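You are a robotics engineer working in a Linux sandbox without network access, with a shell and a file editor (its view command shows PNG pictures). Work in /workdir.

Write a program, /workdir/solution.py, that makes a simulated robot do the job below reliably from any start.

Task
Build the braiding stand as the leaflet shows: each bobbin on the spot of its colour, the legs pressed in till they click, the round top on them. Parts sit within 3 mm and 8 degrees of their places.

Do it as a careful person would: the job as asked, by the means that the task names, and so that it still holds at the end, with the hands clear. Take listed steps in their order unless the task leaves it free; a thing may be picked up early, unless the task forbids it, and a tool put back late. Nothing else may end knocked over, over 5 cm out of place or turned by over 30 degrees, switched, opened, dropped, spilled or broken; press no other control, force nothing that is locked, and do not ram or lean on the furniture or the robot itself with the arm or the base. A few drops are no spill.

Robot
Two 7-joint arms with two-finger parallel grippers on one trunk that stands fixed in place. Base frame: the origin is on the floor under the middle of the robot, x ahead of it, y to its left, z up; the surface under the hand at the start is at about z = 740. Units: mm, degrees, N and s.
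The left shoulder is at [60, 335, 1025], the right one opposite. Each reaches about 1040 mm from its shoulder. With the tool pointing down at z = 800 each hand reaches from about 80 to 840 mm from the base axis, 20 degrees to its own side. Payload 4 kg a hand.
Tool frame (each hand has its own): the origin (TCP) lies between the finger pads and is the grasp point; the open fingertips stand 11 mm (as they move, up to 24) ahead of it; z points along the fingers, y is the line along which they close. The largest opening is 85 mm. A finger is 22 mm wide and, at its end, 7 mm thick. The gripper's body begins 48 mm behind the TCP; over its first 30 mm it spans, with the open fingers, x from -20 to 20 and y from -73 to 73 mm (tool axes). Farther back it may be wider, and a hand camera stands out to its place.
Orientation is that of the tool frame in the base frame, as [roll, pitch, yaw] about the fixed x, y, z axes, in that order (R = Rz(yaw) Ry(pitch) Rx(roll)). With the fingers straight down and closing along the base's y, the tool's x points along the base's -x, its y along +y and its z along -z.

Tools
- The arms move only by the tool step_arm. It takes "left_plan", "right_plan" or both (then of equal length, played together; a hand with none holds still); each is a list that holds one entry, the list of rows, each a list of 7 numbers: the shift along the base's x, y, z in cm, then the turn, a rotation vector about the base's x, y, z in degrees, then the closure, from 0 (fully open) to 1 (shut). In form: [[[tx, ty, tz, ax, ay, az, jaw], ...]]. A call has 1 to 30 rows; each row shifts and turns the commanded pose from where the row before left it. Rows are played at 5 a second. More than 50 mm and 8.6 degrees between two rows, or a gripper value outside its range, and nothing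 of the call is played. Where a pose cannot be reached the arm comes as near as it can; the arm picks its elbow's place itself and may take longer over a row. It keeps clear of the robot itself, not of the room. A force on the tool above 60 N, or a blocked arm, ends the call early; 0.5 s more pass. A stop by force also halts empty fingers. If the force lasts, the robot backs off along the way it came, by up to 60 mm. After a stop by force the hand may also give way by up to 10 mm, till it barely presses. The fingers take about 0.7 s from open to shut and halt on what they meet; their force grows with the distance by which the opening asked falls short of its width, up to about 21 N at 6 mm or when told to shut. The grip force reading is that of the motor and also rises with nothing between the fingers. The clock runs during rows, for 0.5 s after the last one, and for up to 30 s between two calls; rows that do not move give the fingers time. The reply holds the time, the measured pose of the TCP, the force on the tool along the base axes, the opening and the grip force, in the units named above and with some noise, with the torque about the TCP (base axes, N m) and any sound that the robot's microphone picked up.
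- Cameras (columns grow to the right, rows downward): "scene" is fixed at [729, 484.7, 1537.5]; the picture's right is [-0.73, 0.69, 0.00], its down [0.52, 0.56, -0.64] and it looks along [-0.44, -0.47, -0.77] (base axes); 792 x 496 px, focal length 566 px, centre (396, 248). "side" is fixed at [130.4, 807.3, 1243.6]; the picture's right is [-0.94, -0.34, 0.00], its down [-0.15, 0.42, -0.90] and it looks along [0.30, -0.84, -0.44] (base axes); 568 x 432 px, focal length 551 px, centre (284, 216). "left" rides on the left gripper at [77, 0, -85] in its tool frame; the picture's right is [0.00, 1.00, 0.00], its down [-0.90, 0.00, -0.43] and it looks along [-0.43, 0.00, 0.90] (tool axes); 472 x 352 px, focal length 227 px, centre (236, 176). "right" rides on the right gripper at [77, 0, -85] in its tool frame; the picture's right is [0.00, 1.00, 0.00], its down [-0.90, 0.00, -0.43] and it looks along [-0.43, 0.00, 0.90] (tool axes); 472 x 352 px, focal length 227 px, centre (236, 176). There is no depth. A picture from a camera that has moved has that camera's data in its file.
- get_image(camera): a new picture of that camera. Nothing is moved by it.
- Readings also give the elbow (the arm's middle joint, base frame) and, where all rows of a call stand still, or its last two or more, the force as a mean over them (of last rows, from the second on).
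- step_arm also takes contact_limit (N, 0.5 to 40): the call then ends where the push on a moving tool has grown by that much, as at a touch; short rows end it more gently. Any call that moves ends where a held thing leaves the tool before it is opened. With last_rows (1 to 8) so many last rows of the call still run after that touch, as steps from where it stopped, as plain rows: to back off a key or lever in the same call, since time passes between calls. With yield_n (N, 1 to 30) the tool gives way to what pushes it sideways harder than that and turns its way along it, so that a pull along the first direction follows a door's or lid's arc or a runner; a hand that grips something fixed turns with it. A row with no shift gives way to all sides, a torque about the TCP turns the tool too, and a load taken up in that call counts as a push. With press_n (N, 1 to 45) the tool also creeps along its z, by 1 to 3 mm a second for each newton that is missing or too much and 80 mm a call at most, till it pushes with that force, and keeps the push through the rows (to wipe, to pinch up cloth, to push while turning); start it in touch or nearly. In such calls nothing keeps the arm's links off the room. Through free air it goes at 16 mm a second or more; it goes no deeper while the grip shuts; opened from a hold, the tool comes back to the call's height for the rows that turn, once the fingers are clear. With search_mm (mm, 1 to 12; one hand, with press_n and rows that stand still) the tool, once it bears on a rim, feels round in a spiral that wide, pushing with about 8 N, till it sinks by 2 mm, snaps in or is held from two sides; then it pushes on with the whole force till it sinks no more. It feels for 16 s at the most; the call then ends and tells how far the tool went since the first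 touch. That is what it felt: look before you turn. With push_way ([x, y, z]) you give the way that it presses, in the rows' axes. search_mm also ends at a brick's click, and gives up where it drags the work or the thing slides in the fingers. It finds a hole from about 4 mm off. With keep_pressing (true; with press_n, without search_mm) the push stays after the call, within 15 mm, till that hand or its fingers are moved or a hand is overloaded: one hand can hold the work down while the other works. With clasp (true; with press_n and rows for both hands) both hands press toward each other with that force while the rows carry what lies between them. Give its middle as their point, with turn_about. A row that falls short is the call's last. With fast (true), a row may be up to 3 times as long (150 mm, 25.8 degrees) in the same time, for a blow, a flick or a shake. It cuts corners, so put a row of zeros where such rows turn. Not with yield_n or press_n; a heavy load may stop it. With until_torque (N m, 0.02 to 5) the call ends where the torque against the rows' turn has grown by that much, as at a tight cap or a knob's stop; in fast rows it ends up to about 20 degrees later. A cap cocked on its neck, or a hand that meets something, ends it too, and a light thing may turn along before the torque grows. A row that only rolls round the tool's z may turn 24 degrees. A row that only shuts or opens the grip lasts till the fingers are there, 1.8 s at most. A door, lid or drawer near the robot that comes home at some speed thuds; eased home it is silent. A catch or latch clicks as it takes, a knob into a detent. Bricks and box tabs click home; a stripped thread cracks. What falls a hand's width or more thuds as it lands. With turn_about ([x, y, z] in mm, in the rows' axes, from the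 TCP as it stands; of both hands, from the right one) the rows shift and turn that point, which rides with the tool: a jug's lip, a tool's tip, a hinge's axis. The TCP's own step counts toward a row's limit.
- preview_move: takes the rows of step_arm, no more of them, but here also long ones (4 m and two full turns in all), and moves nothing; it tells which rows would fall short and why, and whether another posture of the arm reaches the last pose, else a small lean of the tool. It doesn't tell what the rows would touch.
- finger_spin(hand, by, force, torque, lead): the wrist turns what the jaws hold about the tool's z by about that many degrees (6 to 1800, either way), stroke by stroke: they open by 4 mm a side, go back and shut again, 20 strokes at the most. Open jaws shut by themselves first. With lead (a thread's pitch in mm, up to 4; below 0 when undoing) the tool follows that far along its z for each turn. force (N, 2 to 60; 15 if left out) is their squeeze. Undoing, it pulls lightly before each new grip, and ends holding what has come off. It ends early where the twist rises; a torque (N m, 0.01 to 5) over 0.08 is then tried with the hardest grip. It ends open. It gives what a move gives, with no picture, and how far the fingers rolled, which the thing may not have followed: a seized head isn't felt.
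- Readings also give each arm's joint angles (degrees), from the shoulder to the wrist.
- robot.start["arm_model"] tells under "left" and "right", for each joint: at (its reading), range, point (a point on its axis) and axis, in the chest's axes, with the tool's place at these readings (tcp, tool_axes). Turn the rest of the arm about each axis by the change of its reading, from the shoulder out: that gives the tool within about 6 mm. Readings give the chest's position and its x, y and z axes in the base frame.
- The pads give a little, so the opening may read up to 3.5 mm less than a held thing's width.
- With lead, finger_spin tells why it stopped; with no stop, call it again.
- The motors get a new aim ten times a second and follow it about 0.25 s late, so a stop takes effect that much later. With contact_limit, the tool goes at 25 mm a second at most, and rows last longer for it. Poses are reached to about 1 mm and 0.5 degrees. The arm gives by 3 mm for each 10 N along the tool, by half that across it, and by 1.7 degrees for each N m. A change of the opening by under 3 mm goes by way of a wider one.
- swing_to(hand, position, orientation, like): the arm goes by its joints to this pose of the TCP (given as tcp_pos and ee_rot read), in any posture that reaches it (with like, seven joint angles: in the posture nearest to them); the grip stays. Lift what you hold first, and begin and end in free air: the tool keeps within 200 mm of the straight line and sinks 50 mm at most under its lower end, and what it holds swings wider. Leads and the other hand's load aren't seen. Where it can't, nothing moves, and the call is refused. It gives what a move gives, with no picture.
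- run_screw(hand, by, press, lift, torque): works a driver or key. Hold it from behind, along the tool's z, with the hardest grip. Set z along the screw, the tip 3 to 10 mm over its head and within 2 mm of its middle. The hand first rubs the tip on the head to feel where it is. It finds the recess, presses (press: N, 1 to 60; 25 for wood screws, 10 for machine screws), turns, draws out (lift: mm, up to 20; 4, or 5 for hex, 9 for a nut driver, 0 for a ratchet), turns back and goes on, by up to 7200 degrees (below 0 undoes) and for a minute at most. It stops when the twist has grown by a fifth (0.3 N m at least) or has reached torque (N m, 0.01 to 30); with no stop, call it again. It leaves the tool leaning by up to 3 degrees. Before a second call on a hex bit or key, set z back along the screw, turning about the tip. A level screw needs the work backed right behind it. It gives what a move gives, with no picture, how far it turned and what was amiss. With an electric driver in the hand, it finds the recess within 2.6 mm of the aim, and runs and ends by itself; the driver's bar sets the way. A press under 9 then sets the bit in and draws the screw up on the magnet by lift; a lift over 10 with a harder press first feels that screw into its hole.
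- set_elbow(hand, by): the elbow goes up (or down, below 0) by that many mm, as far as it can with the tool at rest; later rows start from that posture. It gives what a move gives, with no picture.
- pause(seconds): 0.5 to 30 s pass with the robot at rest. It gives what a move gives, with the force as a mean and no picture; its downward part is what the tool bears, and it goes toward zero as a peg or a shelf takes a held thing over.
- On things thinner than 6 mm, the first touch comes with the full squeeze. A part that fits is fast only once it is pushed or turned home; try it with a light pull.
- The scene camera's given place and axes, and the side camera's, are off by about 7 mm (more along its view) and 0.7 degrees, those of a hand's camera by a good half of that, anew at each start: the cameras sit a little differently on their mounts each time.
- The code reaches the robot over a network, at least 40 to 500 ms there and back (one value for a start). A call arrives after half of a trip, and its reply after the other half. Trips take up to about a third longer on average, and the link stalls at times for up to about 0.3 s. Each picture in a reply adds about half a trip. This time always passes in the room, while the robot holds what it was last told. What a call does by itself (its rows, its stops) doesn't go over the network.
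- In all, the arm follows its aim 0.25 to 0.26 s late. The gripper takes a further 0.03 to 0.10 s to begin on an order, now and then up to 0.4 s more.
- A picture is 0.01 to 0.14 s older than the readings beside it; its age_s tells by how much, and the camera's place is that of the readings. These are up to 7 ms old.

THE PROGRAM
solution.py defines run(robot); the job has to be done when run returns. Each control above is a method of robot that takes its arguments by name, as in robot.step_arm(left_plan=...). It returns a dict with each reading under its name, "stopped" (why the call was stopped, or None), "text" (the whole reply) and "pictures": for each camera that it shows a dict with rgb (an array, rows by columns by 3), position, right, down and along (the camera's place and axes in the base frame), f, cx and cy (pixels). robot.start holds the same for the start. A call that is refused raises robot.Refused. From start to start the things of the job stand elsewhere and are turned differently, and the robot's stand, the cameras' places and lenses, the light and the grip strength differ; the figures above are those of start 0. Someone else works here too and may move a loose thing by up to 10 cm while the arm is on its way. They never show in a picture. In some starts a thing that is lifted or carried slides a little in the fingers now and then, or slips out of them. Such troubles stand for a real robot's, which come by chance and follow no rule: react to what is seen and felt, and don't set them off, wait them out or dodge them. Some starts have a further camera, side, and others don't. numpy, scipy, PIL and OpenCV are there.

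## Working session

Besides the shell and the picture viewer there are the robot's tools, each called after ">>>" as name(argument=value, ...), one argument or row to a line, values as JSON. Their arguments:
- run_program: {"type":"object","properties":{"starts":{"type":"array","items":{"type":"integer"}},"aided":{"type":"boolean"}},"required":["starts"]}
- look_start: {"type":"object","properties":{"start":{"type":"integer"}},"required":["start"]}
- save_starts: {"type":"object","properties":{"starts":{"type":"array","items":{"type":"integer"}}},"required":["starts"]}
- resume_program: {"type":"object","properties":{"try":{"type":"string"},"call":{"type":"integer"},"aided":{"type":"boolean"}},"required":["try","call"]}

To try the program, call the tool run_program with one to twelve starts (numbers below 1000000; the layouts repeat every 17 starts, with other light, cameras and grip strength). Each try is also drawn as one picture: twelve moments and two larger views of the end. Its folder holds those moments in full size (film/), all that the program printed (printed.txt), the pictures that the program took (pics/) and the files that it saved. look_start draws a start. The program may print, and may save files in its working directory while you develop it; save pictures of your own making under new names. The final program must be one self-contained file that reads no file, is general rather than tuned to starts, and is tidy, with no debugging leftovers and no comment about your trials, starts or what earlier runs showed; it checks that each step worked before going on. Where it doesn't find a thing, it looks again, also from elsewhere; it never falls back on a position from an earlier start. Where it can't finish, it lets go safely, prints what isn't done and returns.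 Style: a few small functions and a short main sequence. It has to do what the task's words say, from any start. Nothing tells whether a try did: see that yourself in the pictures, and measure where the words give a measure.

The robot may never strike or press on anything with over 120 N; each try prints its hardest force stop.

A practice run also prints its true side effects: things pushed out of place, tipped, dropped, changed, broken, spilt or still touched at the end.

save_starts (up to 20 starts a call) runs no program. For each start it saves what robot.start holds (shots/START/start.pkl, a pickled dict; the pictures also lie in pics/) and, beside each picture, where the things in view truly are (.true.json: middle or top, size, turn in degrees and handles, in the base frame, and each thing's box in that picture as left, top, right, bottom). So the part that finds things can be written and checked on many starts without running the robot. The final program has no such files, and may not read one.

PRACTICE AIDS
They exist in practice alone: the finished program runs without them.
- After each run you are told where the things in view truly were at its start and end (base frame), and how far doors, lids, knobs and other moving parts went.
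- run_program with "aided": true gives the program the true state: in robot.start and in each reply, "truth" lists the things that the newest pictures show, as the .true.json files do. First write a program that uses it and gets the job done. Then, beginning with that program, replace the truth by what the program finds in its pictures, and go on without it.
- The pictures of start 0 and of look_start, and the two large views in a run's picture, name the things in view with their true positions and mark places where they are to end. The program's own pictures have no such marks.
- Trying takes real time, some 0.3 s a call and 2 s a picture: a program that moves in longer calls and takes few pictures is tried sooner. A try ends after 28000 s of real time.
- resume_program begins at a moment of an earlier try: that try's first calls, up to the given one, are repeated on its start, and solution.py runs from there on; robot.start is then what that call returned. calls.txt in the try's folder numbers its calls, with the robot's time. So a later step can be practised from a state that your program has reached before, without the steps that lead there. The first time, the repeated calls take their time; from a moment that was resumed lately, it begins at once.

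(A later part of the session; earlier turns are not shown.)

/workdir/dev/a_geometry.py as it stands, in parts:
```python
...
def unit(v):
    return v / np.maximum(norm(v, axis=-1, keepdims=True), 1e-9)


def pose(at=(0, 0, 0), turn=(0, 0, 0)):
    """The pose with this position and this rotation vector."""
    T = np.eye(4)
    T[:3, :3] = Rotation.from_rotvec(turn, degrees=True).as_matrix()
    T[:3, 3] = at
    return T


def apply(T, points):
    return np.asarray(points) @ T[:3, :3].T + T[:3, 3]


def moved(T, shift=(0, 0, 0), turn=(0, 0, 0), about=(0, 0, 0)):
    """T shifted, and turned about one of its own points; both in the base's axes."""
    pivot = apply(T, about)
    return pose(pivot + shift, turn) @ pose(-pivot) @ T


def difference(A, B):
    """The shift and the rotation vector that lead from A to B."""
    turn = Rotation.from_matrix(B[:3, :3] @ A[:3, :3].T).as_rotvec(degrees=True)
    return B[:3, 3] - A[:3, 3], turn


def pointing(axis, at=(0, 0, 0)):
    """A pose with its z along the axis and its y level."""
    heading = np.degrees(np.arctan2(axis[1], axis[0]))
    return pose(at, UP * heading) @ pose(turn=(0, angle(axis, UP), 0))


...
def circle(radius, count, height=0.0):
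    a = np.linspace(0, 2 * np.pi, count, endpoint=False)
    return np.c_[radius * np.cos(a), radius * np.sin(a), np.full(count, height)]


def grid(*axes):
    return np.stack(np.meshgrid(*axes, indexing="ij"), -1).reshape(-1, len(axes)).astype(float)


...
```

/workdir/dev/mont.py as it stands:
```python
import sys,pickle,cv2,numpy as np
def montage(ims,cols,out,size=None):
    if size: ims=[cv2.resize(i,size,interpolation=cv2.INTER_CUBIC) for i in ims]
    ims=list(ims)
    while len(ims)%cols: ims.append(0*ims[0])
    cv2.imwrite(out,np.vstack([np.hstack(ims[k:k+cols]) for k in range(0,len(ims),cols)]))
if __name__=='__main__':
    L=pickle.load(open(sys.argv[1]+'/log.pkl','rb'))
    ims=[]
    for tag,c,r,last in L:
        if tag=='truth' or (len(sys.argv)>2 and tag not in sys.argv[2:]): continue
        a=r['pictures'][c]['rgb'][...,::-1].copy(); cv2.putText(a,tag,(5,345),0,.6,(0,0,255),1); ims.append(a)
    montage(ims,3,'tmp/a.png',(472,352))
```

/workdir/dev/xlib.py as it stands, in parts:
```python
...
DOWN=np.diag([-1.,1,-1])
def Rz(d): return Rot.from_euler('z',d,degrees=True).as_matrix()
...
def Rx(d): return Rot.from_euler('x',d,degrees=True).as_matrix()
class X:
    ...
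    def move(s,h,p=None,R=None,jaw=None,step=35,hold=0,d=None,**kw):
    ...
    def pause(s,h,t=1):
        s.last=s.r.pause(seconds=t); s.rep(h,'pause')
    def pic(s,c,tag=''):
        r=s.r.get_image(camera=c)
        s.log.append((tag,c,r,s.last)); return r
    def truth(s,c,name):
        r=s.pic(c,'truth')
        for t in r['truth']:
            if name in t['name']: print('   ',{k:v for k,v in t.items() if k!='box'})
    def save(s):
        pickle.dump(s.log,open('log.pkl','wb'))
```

View /workdir/tmp/a.png

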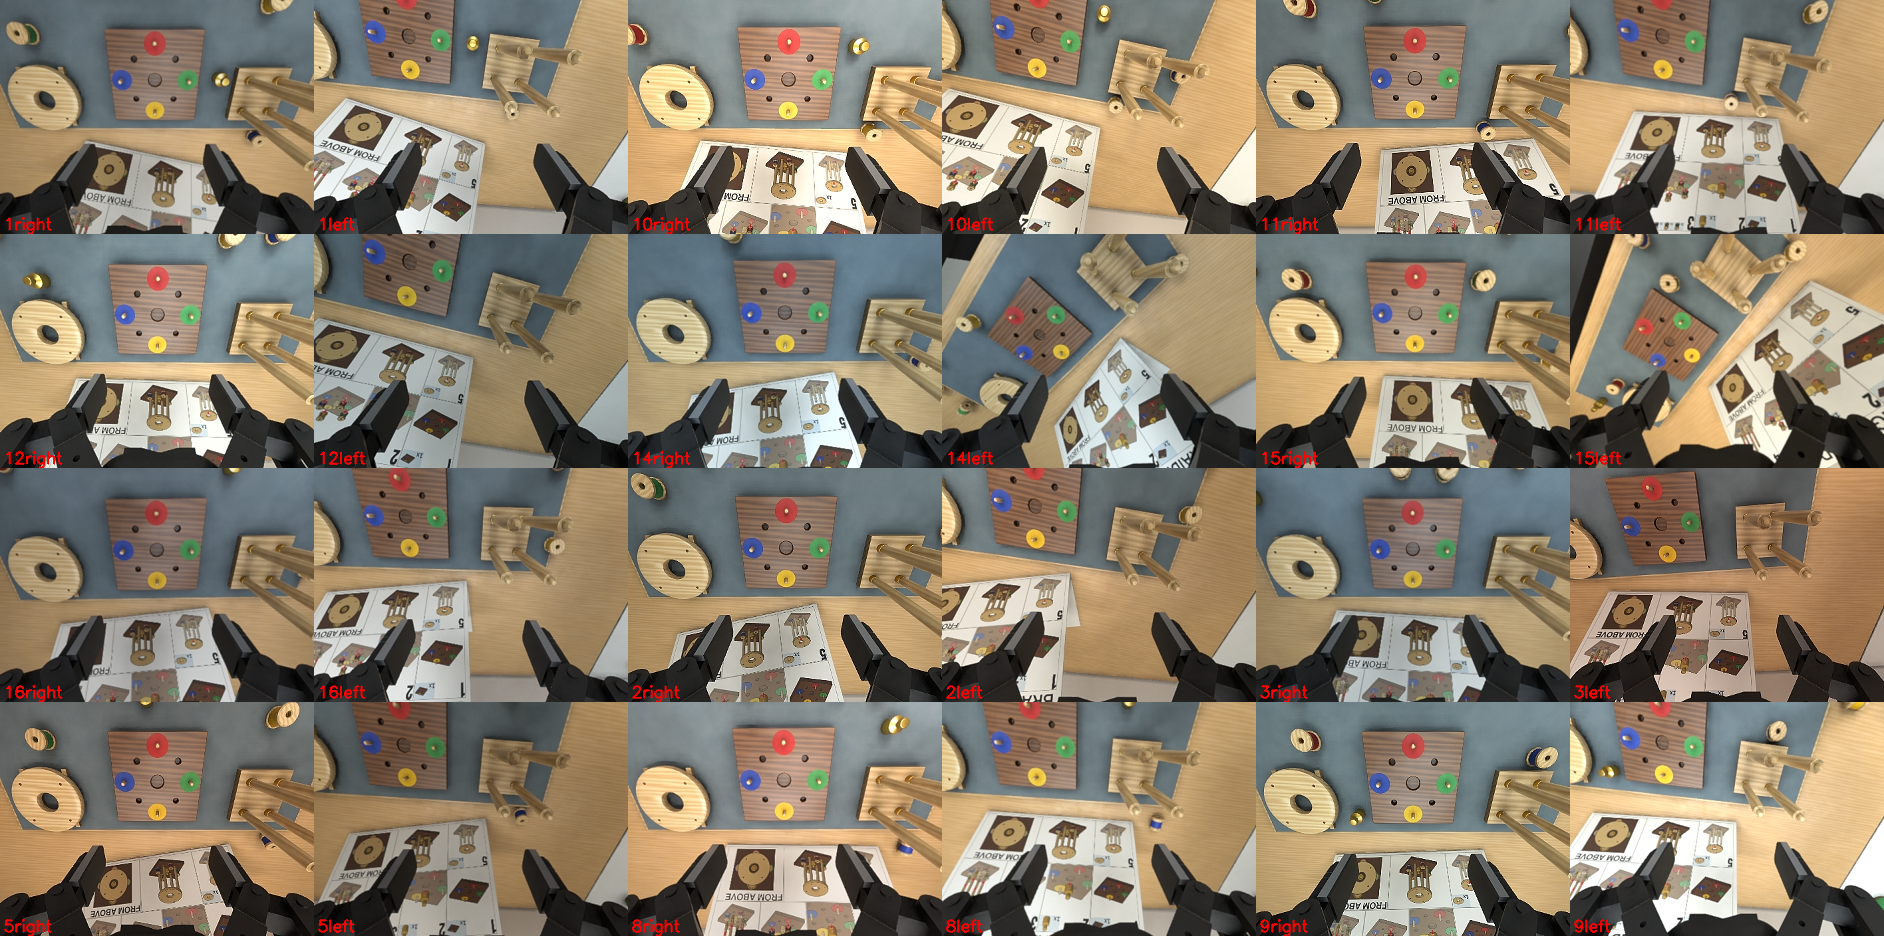

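```bash
cd /workdir && cat > dev/b_shapes.py <<'E'


# ---------------------------------------------------------------- shapes

@dataclass(eq=False)
class Shape:
    """What a thing looks like, in its own frame: origin in the middle of its foot, z up."""
    size: tuple                                 # of the box round it
    profile: list = None                        # (height, radius) of a turned thing
    rings: list = field(default_factory=list)   # round edges: (x, y, height, radius)
    lines: list = field(default_factory=list)   # straight edges: (from, to)
    paint: list = field(default_factory=list)   # (colour, points on the surface)

    @cached_property
    def middle(self):
        return UP * self.size[2] / 2

    @cached_property
    def hull(self):
        if self.profile:
            return np.vstack([circle(radius, 16, height) for height, radius in self.profile])
        x, y, z = self.size
        return grid([-x / 2, x / 2], [-y / 2, y / 2], [0, z])

    @cached_property
    def fixed_edges(self):
        pieces = [line(a, b) for a, b in self.lines]
        for *centre, radius in self.rings:
            spokes = circle(1, int(np.clip(2 * radius, 14, 72)))
            pieces.append(np.c_[centre + radius * spokes, np.cross(UP, spokes)])
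        return pieces

    def outline(self, eye):
        """Points on the edges that are seen from the eye, and the edges' directions there."""
        pieces = list(self.fixed_edges)
        corners = self.profile or []
        for (low, radius), (high, upper_radius) in zip(corners, corners[1:]):
            if radius == upper_radius and high - low > 4 and norm(eye[:2]) > 1.2 * radius:
                aside = np.arccos(radius / norm(eye[:2]))
                for a in np.arctan2(eye[1], eye[0]) + np.array([-aside, aside]):
                    x, y = radius * np.cos(a), radius * np.sin(a)
                    pieces.append(line((x, y, low + 1), (x, y, high - 1)))
        edges = np.vstack(pieces)
        edges = edges[self.shows(edges[:, :3], eye)]
        return edges[:, :3], edges[:, 3:]

    def shows(self, points, eye):
        """Which of the points the thing doesn't hide itself."""
        if not self.profile:
            return np.ones(len(points), bool)
        ray = points[:, None] + unit(eye - points)[:, None] * np.geomspace(1.5, 60, 18)[:, None]
        radius = np.interp(ray[..., 2], *np.transpose(self.profile), left=0, right=0)
        return (np.hypot(ray[..., 0], ray[..., 1]) > radius - 0.1).all(1)


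def line(a, b):
    """Points along a straight edge, with its direction."""
    way = np.subtract(b, a, dtype=float)
    points = np.linspace(a, b, int(np.clip(norm(way) / 3, 2, 32)))
    return np.c_[points, np.tile(unit(way), (len(points), 1))]


def skin(radius, *heights):
    return np.vstack([circle(radius, 16, height) for height in heights])


def rims(*rings):
    return [(0, 0, height, radius) for height, radius in rings]


def bobbin_shape(colour):
    return Shape((36, 36, 38),
                 [(0, 17), (1, 18), (6, 18), (7, 17), (7.01, 15.5), (30.99, 15.5), (31, 17), (32, 18),
                  (37, 18), (38, 17)],
                 rims((0.3, 17.6), (7, 15.8), (31, 17.6), (37.7, 17.6), (0, 5), (38, 5)),
                 paint=[(colour, skin(15.5, 9, 14, 19, 24, 29)),
                        ("wood", np.vstack([skin(18, 3.5, 34.5), skin(12, 0, 38)]))])


WEIGHT = Shape((28, 28, 48),
               [(0, 13), (1, 14), (26, 14), (32, 5), (36, 5), (37, 8), (47, 8), (48, 7)],
               rims((0.4, 13.7), (26, 14), (47.6, 7.7)),
               paint=[("yellow", np.vstack([skin(14, 3, 10, 17, 24), skin(8, 42)]))])
LEG = Shape((18, 18, 204),
            [(0, 6), (14, 6), (14.01, 9), (192, 9), (192.01, 4), (200, 4), (204, 2)],
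            rims((14, 9), (192, 9)))

BASE_TOP = 20
SPOTS = {"red": (-70, 0), "green": (0, 70), "yellow": (70, 0), "blue": (0, -70)}
HOLES = list(product((-42, 42), repeat=2))
BASE = Shape((190, 190, BASE_TOP),
             rings=[(*at, BASE_TOP, 21.5) for at in SPOTS.values()]
             + [(*at, BASE_TOP, 6.8) for at in HOLES] + rims((BASE_TOP, 15.3)),
             paint=[(colour, circle(14, 8, BASE_TOP) + (*at, 0)) for colour, at in SPOTS.items()])
TOP = Shape((150, 150, 18), [(0, 75), (18, 75)],
            rims((0, 75), (18, 74.5), (18, 22.8)) + [(*at, 18, 3) for at in HOLES],
            paint=[("wood", np.vstack([circle(35, 16, 18), circle(68, 24, 18)]))])
E
cat > dev/c_vision.py <<'E'


# ---------------------------------------------------------------- pictures

class View:
    """A hand camera's picture. The lens holds what is known of that camera's errors."""

    def __init__(self, picture, lens):
        self.image = cv2.GaussianBlur(picture["rgb"].astype(np.float32), (0, 0), 0.7)
        self.hidden = np.zeros(self.image.shape[:2], np.uint8)
        self.focus, self.centre = picture["f"], np.array([picture["cx"], picture["cy"]]) - 0.5
        axes = Rotation.from_matrix(np.transpose([picture[k] for k in ("right", "down", "along")]))
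        self.given = pose(picture["position"], axes.as_rotvec(degrees=True))
        self.lens = lens

    @property
    def eye(self):
        return apply(self.given, self.lens.mount[:3, 3])

    def project(self, points):
        camera = self.given @ self.lens.mount
        local = (points - camera[:3, 3]) @ camera[:3, :3]
        return self.focus * local[..., :2] / np.maximum(local[..., 2:], 1.0) + self.centre

    def hide(self, points):
        """Leaves out what lies behind the hull of these points."""
        hull = cv2.convexHull(np.clip(self.project(points), -3000, 3000).round().astype(np.int32))
        cv2.fillConvexPoly(self.hidden, hull, 1)
        cv2.polylines(self.hidden, [hull], True, 1, 3)

    def pixels(self, points):
        """Rows and columns of the points, and which of them are in sight."""
        u, v = np.moveaxis(self.project(points).round().astype(int), -1, 0)
        rows, columns = self.hidden.shape
        inside = (u > 2) & (u < columns - 3) & (v > 2) & (v < rows - 3)
        at = v * inside, u * inside
        return at, inside & (self.hidden[at] == 0)

    def across(self, points, directions):
        """Unit vectors in the picture that are square to these edges."""
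        along = unit(self.project(points + 0.1 * directions) - self.project(points))
        return along[:, ::-1] * (1, -1)


@dataclass
class Lens:
    mount: np.ndarray = field(default_factory=pose)
    balance: np.ndarray = field(default_factory=lambda: np.ones(3, np.float32))


def match_edges(view, shape, T, reach):
    """For the shape's edge points: the point, the picture's edge within reach (px), its normal."""
    points, directions = shape.outline(apply(inv(T), view.eye))
    seen = view.pixels(apply(T, points))[1]
    points, directions = points[seen], directions[seen]
    if not len(points):
        return points, np.zeros((0, 2)), np.zeros((0, 2))
    start = view.project(apply(T, points))
    normal = view.across(apply(T, points), directions @ T[:3, :3].T)
    steps = np.arange(-reach - 1.25, reach + 1.3, 0.5)
    strips = (start[:, None] + steps[:, None] * normal[:, None]).astype(np.float32)
    colours = cv2.remap(view.image, strips, None, cv2.INTER_CUBIC, borderMode=cv2.BORDER_REPLICATE)
    contrast = norm(colours[:, 3:] - colours[:, :-3], axis=2)
    before, here, after = contrast[:, :-2], contrast[:, 1:-1], contrast[:, 2:]
    offsets = steps[1:-4] + 0.75
    merit = here * (here >= np.maximum(np.maximum(before, after), 7)) * np.exp(-(offsets / reach) ** 2)
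    best = np.arange(len(points)), merit.argmax(1)
    fine = 0.25 * (before - after)[best] / np.minimum((before + after - 2 * here)[best], -1e-3)
    found = merit[best] > 0
    return points[found], (start + (offsets[best[1]] + fine)[:, None] * normal)[found], normal[found]


def misses(views, matches, T):
    """How far (px) the shape's edges at pose T are from the edges matched to them."""
    return np.concatenate([((view.project(apply(T, points)) - edge) * normal).sum(1)
                           for view, (points, edge, normal) in zip(views, matches)])


def solve(residuals, count, scale):
    """Robust least squares for parameters that are each expected to lie within about 1."""
    x = np.zeros(count)
    for _ in range(6):
        r = residuals(x)
        J = np.transpose([residuals(x + step) - r for step in 1e-3 * np.eye(count)]) / 1e-3
        weighted = J.T / (1 + (r / scale) ** 2) / (1.5 + scale) ** 2
        x -= np.linalg.solve(weighted @ J + np.eye(count), weighted @ r + x)
    return x


def fit(shape, T, views, spread, axes=np.eye(3), reaches=(4, 2.5, 1.5)):
    """The pose near T that suits the pictures best.

    spread tells how far it may shift (mm) along and turn (degrees) about each of the axes.
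    """
    def varied(x):
        step = x * spread
        return moved(T, axes @ step[:3], axes @ step[3:], shape.middle)

    best = T
    for reach in reaches:
        matches = [match_edges(view, shape, best, reach) for view in views]
        best = varied(solve(lambda x: misses(views, matches, varied(x)), 6, reach / 3))
    return best


def calibrate(lens, views, bases):
    """Sets the lens's mount so that all views show one base; gives that base and the miss (px)."""
    first, before = bases[0], lens.mount

    def varied(x):
        step = x * (4, 4, 4, 0.5, 0.5, 0.5, 8, 8, 8, 0.3, 0.3, 2)
        lens.mount = pose(step[:3], step[3:6])
        return moved(first, step[6:9], step[9:])

    for reach in (2.5, 2, 1.5):
        matches = [match_edges(view, BASE, base, reach) for view, base in zip(views, bases)]
        bases = [varied(solve(lambda x: misses(views, matches, varied(x)), 12, reach / 3))] * len(views)
    return bases[0]
E
cat > dev/off.py <<'E'
import pickle,glob,sys,time
src=''.join(open(f).read() for f in sorted(glob.glob('/workdir/dev/[a-h]_*.py')))
exec(compile(src,'sol','exec'))
np.set_printoptions(suppress=True,linewidth=200,precision=2)
sys.path.insert(0,'/workdir/dev')
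from mont import montage
def load(d):
    L=pickle.load(open(d+'/log.pkl','rb'))
    T={}
    for n,kw,o in L:
        for t in o.get('truth',[]):
            k=t['name']
            if k=='stand leg': k=k+str(t['centre'][:2])
            T.setdefault(k,t)
    P={h:[o['pictures'][h] for n,kw,o in L if n=='get_image' and kw['camera']==h] for h in('left','right')}
    return L,T,P
def draw(view,items,crop=None,s=3,raw=None):
    im=np.clip(view.image[...,::-1],0,255).astype(np.uint8)
    if raw is not None: im=raw['rgb'][...,::-1].copy()
    o=np.zeros(2)
    if crop:
        sh,T=items[0]; c=view.project(apply(T,sh.middle)); o=c.round()-crop
        im=cv2.warpAffine(im,np.array([[1,0,-o[0]],[0,1,-o[1]]],float),(2*crop,2*crop))
    im=cv2.resize(im,None,fx=s,fy=s,interpolation=cv2.INTER_CUBIC)
    for sh,T in items:
        p,_=sh.outline(apply(inv(T),view.eye))
        for u in (view.project(apply(T,p))-o+.5)*s-.5:
            if abs(u).max()<5000: cv2.circle(im,tuple(int(round(v)) for v in u),1 if s>3 else 0,(255,0,255),-1)
    return im
E
cat > dev/t_cal.py <<'E'
exec(open('/workdir/dev/off.py').read())
cal={}
for d in sorted(glob.glob('runs/006_*')):
    L,T,P=load(d)
    b=pose([*T['braiding stand base']['centre'][:2],752])
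    for h in P:
        out=[]
        for sel in (slice(0,5),slice(0,7)):
            lens=Lens(); V=[View(p,lens) for p in P[h][sel]]
            t=time.time()
            bs=[fit(BASE,b,[v],(8,8,4,.1,.1,1),reaches=(6,4,2)) for v in V]
            B=calibrate(lens,V,bs)
            m=[np.median(abs(misses([v],[match_edges(v,BASE,B,1.5)],B))) for v in V]
            out.append((lens.mount,B))
        print(d[9:],h[0],'base',np.r_[difference(b,out[0][1])],'mount',np.r_[difference(pose(),out[0][0])],'dm',np.r_[difference(out[0][0],out[1][0])][:3],max(m).round(2))
        cal[d,h]=out[1]
pickle.dump(cal,open('tmp/cal.pkl','wb'))
E
python3 dev/t_cal.py
```

```text
start1 l base [ 0.56  0.49 -0.37  0.04 -0.07 -0.24] mount [-5.17  1.7   6.22 -0.15 -0.23 -0.08] dm [-0.28 -0.32  0.46] 0.17
start1 r base [-0.96  0.93  0.63  0.05 -0.05 -0.1 ] mount [ 4.69  1.19 -1.34  0.42  0.16  0.04] dm [ 0.21 -0.7   0.05] 0.3
start10 l base [ 0.36 -0.36 -0.09  0.05 -0.08 -0.27] mount [-2.64 -1.22  4.57  0.02  0.09 -0.  ] dm [-0.72 -0.04  0.47] 0.18
start10 r base [ 1.67  1.19  0.64  0.03 -0.03 -0.22] mount [-2.34  0.17  5.52  0.06 -0.57 -0.13] dm [-0.58 -1.06  0.  ] 0.17
start11 l base [ 0.08 -0.43  0.13  0.   -0.04  0.19] mount [-1.29  0.44 -0.59 -0.14  0.27  0.07] dm [ 0.45 -1.49 -0.07] 0.32
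start11 r base [ 1.29  0.81  0.08  0.01 -0.02  0.3 ] mount [-1.31  2.28  5.09  0.16 -0.32 -0.03] dm [-0.23 -0.73  0.02] 0.18
start12 l base [-0.57  0.24 -0.15  0.03 -0.08 -0.26] mount [ 2.89 -0.07  9.42  0.11  0.08 -0.  ] dm [-0.45  0.35  0.69] 0.19
start12 r base [-0.83 -1.25  0.31 -0.01 -0.02 -0.47] mount [-0.58  2.41 -5.01  0.3   0.08  0.04] dm [-1.17  0.55  0.31] 0.18
start14 l base [-0.56  0.37  0.25 -0.03 -0.01  0.33] mount [-2.97  3.02  5.61 -0.06  0.21  0.14] dm [-1.57  0.59  0.46] 0.24
start14 r base [ 0.14 -0.58  0.97  0.01 -0.05  0.47] mount [ 1.21  0.41  2.31 -0.18 -0.08 -0.04] dm [-0.13 -0.97 -0.05] 0.19
start15 l base [ 0.43  0.35 -0.92  0.07 -0.07  0.02] mount [ 3.65  5.41 -1.95 -0.06  0.32  0.02] dm [ 0.65 -0.58 -0.13] 0.3
start15 r base [ 1.16  1.95  0.61  0.08 -0.05 -0.35] mount [-3.56  0.9  -2.73  0.01 -0.33 -0.12] dm [ 0.05 -0.8  -0.37] 0.27
start16 l base [-0.46 -0.22  0.18  0.05 -0.08 -0.39] mount [ 1.63 -4.81  0.87  0.08 -0.24 -0.06] dm [ 0.29 -1.6   0.7 ] 0.35
start16 r base [ 1.38 -0.55  0.27  0.01 -0.05  0.6 ] mount [-0.4  -1.    1.15  0.26  0.22  0.14] dm [-0.25 -1.12  0.14] 0.29
start2 l base [-0.51 -0.18 -0.27  0.06 -0.05 -0.27] mount [ 0.94  0.43  1.12  0.23 -0.01 -0.06] dm [-0.52  0.1   0.49] 0.2
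start2 r base [ 0.7   1.05 -0.03  0.    0.03  0.11] mount [-2.06 -1.41  3.01  0.08  0.27  0.08] dm [-0.25 -0.89  0.16] 0.18
start3 l base [-0.35  0.13 -0.85  0.03 -0.02 -0.05] mount [ 0.08 -2.83 -6.08  0.32  0.07  0.04] dm [ 0.38 -0.62 -0.3 ] 0.19
start3 r base [ 1.38 -0.58  0.58  0.04 -0.06  0.12] mount [ 2.1  -1.87 -2.28 -0.01 -0.03  0.  ] dm [-0.02 -1.28 -0.23] 0.24
start5 l base [ 0.2   0.67 -0.55  0.02 -0.04  0.1 ] mount [ 1.65 -1.71 -0.   -0.07 -0.29  0.01] dm [ 0.4  -1.73  0.2 ] 0.27
start5 r base [-1.08  0.87 -0.04  0.02 -0.01 -0.02] mount [ 0.06 -0.05 -2.48  0.03  0.01 -0.06] dm [-0.19 -0.73 -0.06] 0.17
start8 l base [ 0.18  0.52  0.02  0.02 -0.05  0.  ] mount [-0.57  1.38 -2.55  0.13  0.15  0.04] dm [-0.66 -0.18  0.26] 0.29
start8 r base [-1.62  0.01  0.52  0.01 -0.09  0.26] mount [ 3.44  1.31  2.49  0.   -0.3  -0.05] dm [0.82 0.73 0.48] 0.22
start9 l base [ 0.06  0.1  -0.48  0.03 -0.02 -0.03] mount [ 0.91  1.55 -6.78 -0.23  0.4   0.08] dm [ 0.51 -0.78 -0.31] 0.25
start9 r base [-0.59  1.53 -0.07  0.04 -0.01  0.08] mount [-0.55 -5.08  4.15 -0.15  0.08 -0.04] dm [ 0.44 -1.26  0.25] 0.18
```

```bash
cd /workdir && cat > dev/t_prof.py <<'E'
exec(open('/workdir/dev/off.py').read())
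def getlens(d,h='right'):
    th=pickle.load(open(d+'/th.pkl','rb')); return Lens(pose(th[:3],th[3:6]))
L=pickle.load(open('runs/005_start14/log.pkl','rb')); lens=getlens('runs/005_start14')
g=lambda t:[r['pictures'][c] for tag,c,r,l in L if tag==t]
ims=[]
P=g('weight'); V=[View(p,lens) for p in P]
T=fit(WEIGHT,pose([288,-217,752]),V,(3,3,2,.5,.5,.01)); print(T[:3,3])
ims+=[draw(v,[(WEIGHT,T)],45,5,p) for v,p in zip(V,P)]
B=bobbin_shape('green')
P=g('bob'); V=[View(p,lens) for p in P]
T=fit(B,pointing([0,-1,0],[429,-342+19,758]),V,(3,3,2,.5,.5,5)); print(apply(T,B.middle),T[:3,2])
ims+=[draw(v,[(B,T)],45,5,p) for v,p in zip(V,P)][:2]
L=pickle.load(open('runs/004_start0/log.pkl','rb')); lens=getlens('runs/003_start0')
P=g('legside'); V=[View(p,lens) for p in P]
T=fit(LEG,pose([367,46,828]),V,(3,3,3,.5,.5,.01)); print(T[:3,3])
S=Shape((0,0,20)); 
im=draw(V[0],[(LEG,T)],None,5,P[0]); c=((V[0].project(T[:3,3]+UP*10))*5).astype(int); ims.append(im[c[1]-225:c[1]+225,c[0]-225:c[0]+225])
P=g('top')+g('topgrip'); V=[View(p,lens) for p in P]
T=fit(TOP,pose([455,-240,764]),V[:2],(3,3,2,.5,.5,3)); print(T[:3,3])
im=draw(V[1],[(TOP,T)],None,2,P[1]); ims.append(im[100:550,330:780])
L=pickle.load(open('runs/003_start0/log.pkl','rb'))
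P=g('bob')+g('weight'); V=[View(p,lens) for p in P]
T=fit(B,pose([259,-205,752]),V,(3,3,2,.5,.5,.01)); print(T[:3,3])
ims+=[draw(v,[(B,T)],45,5,p) for v,p in zip(V,P)][:1]
L=pickle.load(open('runs/004_start0/log.pkl','rb')); lens=Lens()
P=g('pre')+g('legs'); V=[View(p,lens) for p in P]
T=fit(LEG,pose([410,265,758]),V[:1],(6,6,6,.5,.5,.01),reaches=(10,6,4,2)); print(T[:3,3])
im=draw(V[0],[(LEG,T)],None,3,P[0]); ims.append(im[450:900,900:1350])
montage(ims,4,'tmp/a.png')
E
python3 dev/t_prof.py
```

```text
[ 288.43 -216.87  752.45]
[ 429.87 -341.69  756.65] [ 0.05 -1.    0.  ]
[367.97  47.16 828.61]
[ 455.93 -238.31  762.1 ]
[ 260.36 -203.16  752.25]
[415.99 267.33 754.95]
```

View /workdir/tmp/a.png

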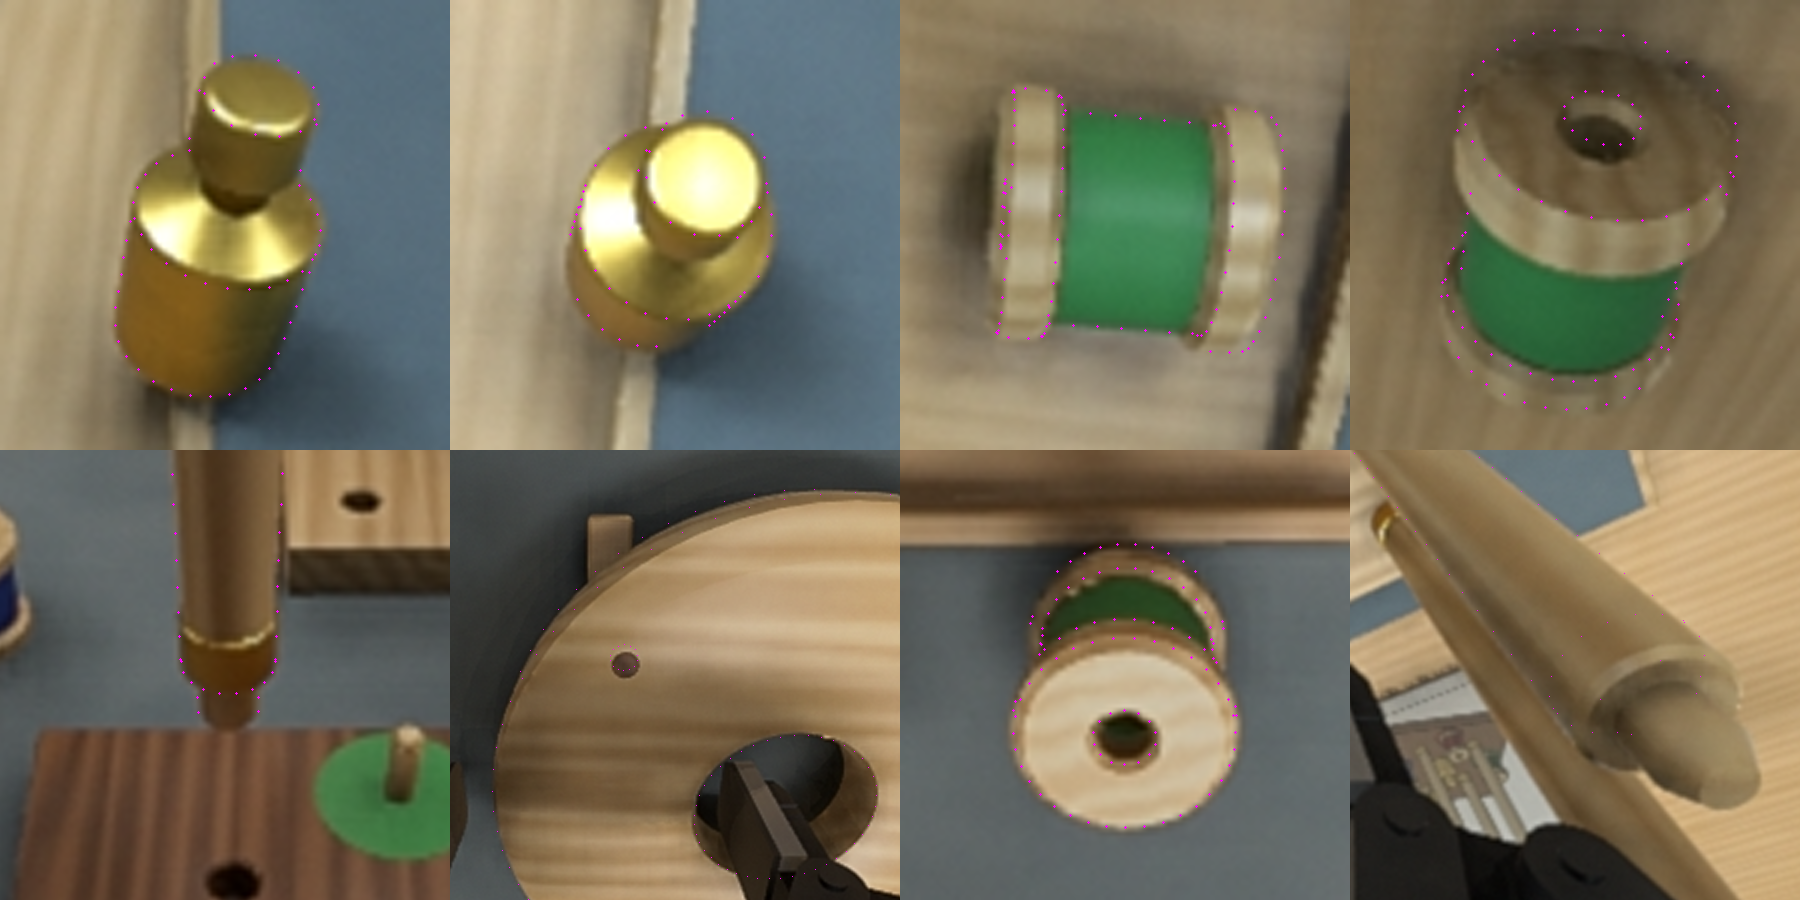

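```bash
cd /workdir && cat dev/xlib.py > solution.py; cat >> solution.py <<'E'
def settle(x,h,p,R=None):
    x.cmd[h]=x.pose(h); x.move(h,p,R,hold=1)
    for i in range(3):
        q=x.pose(h)[0]
        if np.linalg.norm(q-p)<.4: break
        x.cmd[h]=x.pose(h); x.move(h,p,R,hold=1)
def show(x,c,tag,off):
    R=Rx(64)@Rz(-90)@DOWN
    x.move('right',np.array(c)-[0,off,0]-R@np.array([77,0,-85.]),R,hold=2); x.pic('right',tag); 
def away(x): x.move('right',d=[0,-120,60])
def run(robot):
  x=X(robot)
  try:
    h='left'; R=Rz(0)@DOWN
    x.move('right',[400,-200,1000],Rx(64)@Rz(-90)@DOWN)
    x.move(h,[257,-52,900],R,jaw=.3); settle(x,h,np.array([257,-52,830.])); x.pic(h,'wpre'); x.move(h,[257,-52,785],step=10); x.move(h,jaw=1,hold=1); x.pic(h,'whand')
    x.move(h,d=[0,0,80]); x.move(h,[410,60,930]); show(x,[410,60,895],'wside',130); away(x)
    settle(x,h,np.array([410,5,812.])); x.pic(h,'whover')
    x.move(h,d=[0,0,-20],step=4,contact_limit=4); x.pause(h,.5); x.move(h,jaw=.45,hold=1); x.move(h,d=[0,0,80]); x.truth(h,'weight')
    x.move(h,[286,162,900],jaw=.2); settle(x,h,np.array([286,162,800.])); x.move(h,jaw=1,hold=1)
    x.move(h,d=[0,0,80]); x.move(h,[410,60,930]); show(x,[410,60,901],'bside',130); show(x,[410,60,850],'bunder',110); away(x)
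    x.move(h,[286,162,900]); x.move(h,[286,162,801]); x.move(h,jaw=.2,hold=1); x.move(h,[286,162,778],step=10); x.move(h,jaw=1,hold=1); x.pic(h,'bhand')
    x.move(h,d=[0,0,90]); x.move('right',[400,-330,1000]); x.move(h,[410,-65,870]); settle(x,h,np.array([410,-65,826.])); x.pic(h,'bhover')
    x.move(h,d=[0,0,-35],step=4,contact_limit=4); x.pause(h,.5); x.move(h,jaw=.35,hold=1); x.move(h,d=[0,0,80]); x.truth(h,'blue'); x.truth(h,'base')
    R=Rz(30)@DOWN
    for i,(a,b) in enumerate([((410,205),(368,-37)),((480,205),(452,-37)),((410,265),(368,47)),((480,265),(452,47))]):
        x.move(h,d=[0,0,1010-x.cmd[h][0][2]]); x.move(h,[*a,1000],R,jaw=.55); settle(x,h,np.array([*a,925.])); x.move(h,jaw=1,hold=1)
        x.move(h,d=[0,0,80],step=15)
        if i==0:
            x.move(h,[410,80,1040]); show(x,[410,80,885],'lside',110); away(x); x.move('right',[400,-330,1000])
        x.move(h,[*b,1000]); settle(x,h,np.array([*b,944.])+[i*.7,0,0]); x.pic(h,'lhover')
        x.move(h,d=[0,0,-24],step=2,contact_limit=[2,5,10,15][i]); x.pause(h,.5)
        if i==0: x.move(h,d=[0,0,-8],step=1,contact_limit=10); x.pause(h,.5)
        x.move(h,d=[0,0,6],step=1,contact_limit=[12,12,20,25][i]); x.pause(h,.5)
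        x.move(h,jaw=.55,hold=1)
    x.move(h,d=[0,0,100]); x.truth(h,'leg');x.truth(h,'base'); x.move(h,[380,400,1080])
    h='right'; R=DOWN
    x.move(h,[410,-70,975],Rx(64)@Rz(-90)@DOWN,hold=1) if 0 else show(x,[368,-37,955],'pin',120)
    away(x); x.move(h,[455,-287.5,1000],R,jaw=.15); x.move(h,[455,-287.5,860]); settle(x,h,np.array([455,-287.5,785.])); x.move(h,jaw=1,hold=1)
    x.move(h,d=[0,0,215]); x.move(h,[410,-42.5,1000]); settle(x,h,np.array([411,-41,990.]))
    x.move(h,d=[0,0,-25],step=2,contact_limit=5); x.pause(h,.5); x.truth('scene','top')
    x.move(h,d=[0,0,-8],step=1,contact_limit=10); x.pause(h,.5); x.truth('scene','top')
    x.move(h,jaw=.15,hold=1); x.move(h,d=[0,0,60]); x.truth('scene','top'); x.truth('scene','base')
  finally: x.save()
E
```

```text
(no output)
```

>>> run_program(
  starts=[0],
  aided=true,
)

```text
start 0: the program ran to its end; ended at 277 s after 167 calls; force stops 1, the hardest at 72 N; side effects: braid leg is still touched; picture: runs/007_start0/film.png
truly, at the start (base frame, mm): round braiding top middle [455.0, -240.0, 773.0], turned -90.0 degrees; red silk bobbin middle [313.0, -333.0, 771.0], turned -21.0 degrees; blue silk bobbin middle [286.0, 162.0, 771.0], turned -75.0 degrees; yellow silk bobbin middle [297.0, 332.0, 771.0], turned -45.0 degrees; green silk bobbin middle [259.0, -205.0, 771.0], turned -33.0 degrees; brass counterweight middle [257.0, -52.0, 776.0], turned -10.0 degrees; stand leg middle [410.0, 265.0, 860.0], turned -90.0 degrees; stand leg middle [410.0, 205.0, 860.0], turned -90.0 degrees; stand leg middle [480.0, 265.0, 860.0], turned -90.0 degrees; stand leg middle [480.0, 205.0, 860.0], turned -90.0 degrees; braiding stand base middle [410.0, 5.0, 773.0], turned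 -90.0 degrees; braiding stand board middle [390.0, 5.0, 756.0], turned -90.0 degrees; braiding stand leaflet middle [677.0, 83.0, 873.0], turned -92.0 degrees
truly, at the end (base frame, mm): round braiding top middle [284.0, 16.0, 784.0], turned -46.0 degrees; red silk bobbin middle [313.0, -333.0, 771.0], turned -21.0 degrees; blue silk bobbin middle [427.0, -139.0, 771.0], turned 126.0 degrees; yellow silk bobbin middle [297.0, 332.0, 771.0], turned -44.0 degrees; green silk bobbin middle [259.0, -205.0, 771.0], turned -33.0 degrees; brass counterweight middle [409.0, 13.0, 788.0], turned -9.0 degrees; stand leg middle [129.0, 253.0, 749.0], turned -57.0 degrees; stand leg middle [299.0, 66.0, 778.0], turned -49.0 degrees; stand leg middle [566.0, 270.0, 749.0], turned 6.0 degrees; stand leg middle [458.0, 76.0, 781.0], turned 159.0 degrees; braiding stand base middle [409.0, 13.0, 773.0], turned -89.0 degrees; braiding stand board middle [390.0, 5.0, 756.0], turned -90.0 degrees; braiding stand leaflet middle [677.0, 83.0, 873.0], turned -92.0 degrees
ve right [410.1 -41.  989.7] err [-0.9  0.  -0.3] [0. 0. 0.] t 260.1 F [0.7, -0.7, -2.5] M [-0.08, -0.01, 0.0] w 54.7 20.4 None ['stops so far: 1, the hardest at 72 N']
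move right [411.4 -41.1 990.2] err [ 0.4 -0.1  0.2] [0. 0. 0.] t 261.4 F [-0.3, 0.0, -1.1] M [-0.08, 0.02, 0.02] w 54.7 20.4 None ['stops so far: 1, the hardest at 72 N']
move right [409.9 -41.2 989.4] err [-1.1 -0.2 -0.6] [0. 0. 0.] t 262.7 F [-0.4, -0.3, -2.4] M [-0.07, -0.02, -0.02] w 54.7 21.7 None ['stops so far: 1, the hardest at 72 N']
move right [409.9 -41.8 984.3] err [-1.1 -0.8 19.3] [ 0.3  0.  -0. ] t 264.9 F [0.1, -0.1, -1.2] M [-0.09, -0.01, 0.0] w 54.7 20.9 stopped in row 6 (right hand): the force on the tool changed by as much as was asked; the commanded pose now lies on the row's line, as far along as the tool got ['stops so far: 1, the hardest at 72 N', "stopped in row 6 (right hand): the force on the tool changed by as much as was asked; the commanded pose now lies on the row's line, as far along as the tool got"]
pause right [409.5 -42.5 984.2] err [-0.4 -0.7 -0.1] [-0.1 -0.1  0. ] t 266.3 F [0.5, -0.7, -1.3] M [-0.04, -0.03, 0.0] w 54.7 21.2 None ['stops so far: 1, the hardest at 72 N']
    {'name': 'round braiding top', 'centre': [409.0, 5.0, 973.0], 'size': [150.0, 150.0, 18.0], 'yaw': -90.0, 'tilt': 3, 'foot_top_z': [959.0, 987.0]}
move right [410.6 -41.5 979.9] err [0.7 0.3 3.6] [ 1.1 -0.6  0. ] t 269.5 F [0.3, -0.8, 4.4] M [0.46, -0.22, 0.02] w 54.7 20.3 None ['stops so far: 1, the hardest at 72 N']
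pause right [410.5 -41.5 979.6] err [0.6 0.3 3.3] [ 1.  -0.6  0. ] t 271.0 F [-0.5, 0.8, 4.1] M [0.46, -0.22, -0.02] w 54.7 20.4 None ['stops so far: 1, the hardest at 72 N']
    {'name': 'round braiding top', 'centre': [410.0, 6.0, 970.0], 'size': [150.0, 150.0, 18.0], 'yaw': -90.0, 'tilt': 6, 'foot_top_z': [951.0, 989.0]}
move right [410.5 -41.5 979.9] err [0.6 0.3 3.6] [ 0.9 -0.6  0. ] t 274.1 F [0.9, -0.1, -0.6] M [0.04, -0.01, -0.02] w 72.4 0.1 None ['stops so far: 1, the hardest at 72 N']
move right [ 410.   -42.2 1034.2] err [ 0.1 -0.4 -2.1] [-0.1 -0.1  0. ] t 275.6 F [0.3, -0.5, -0.2] M [0.02, 0.0, -0.04] w 72.4 0.0 None ['stops so far: 1, the hardest at 72 N']
    {'name': 'round braiding top', 'centre': [284.0, 16.0, 784.0], 'size': [150.0, 150.0, 18.0], 'yaw': -46.0, 'tilt': 158, 'foot_top_z': [739.0, 830.0]}
    {'name': 'braiding stand base', 'centre': [409.0, 13.0, 773.0], 'size': [190.0, 190.0, 42.0], 'yaw': -89.0, 'tilt': 0, 'foot_top_z': [752.0, 794.0]}
```

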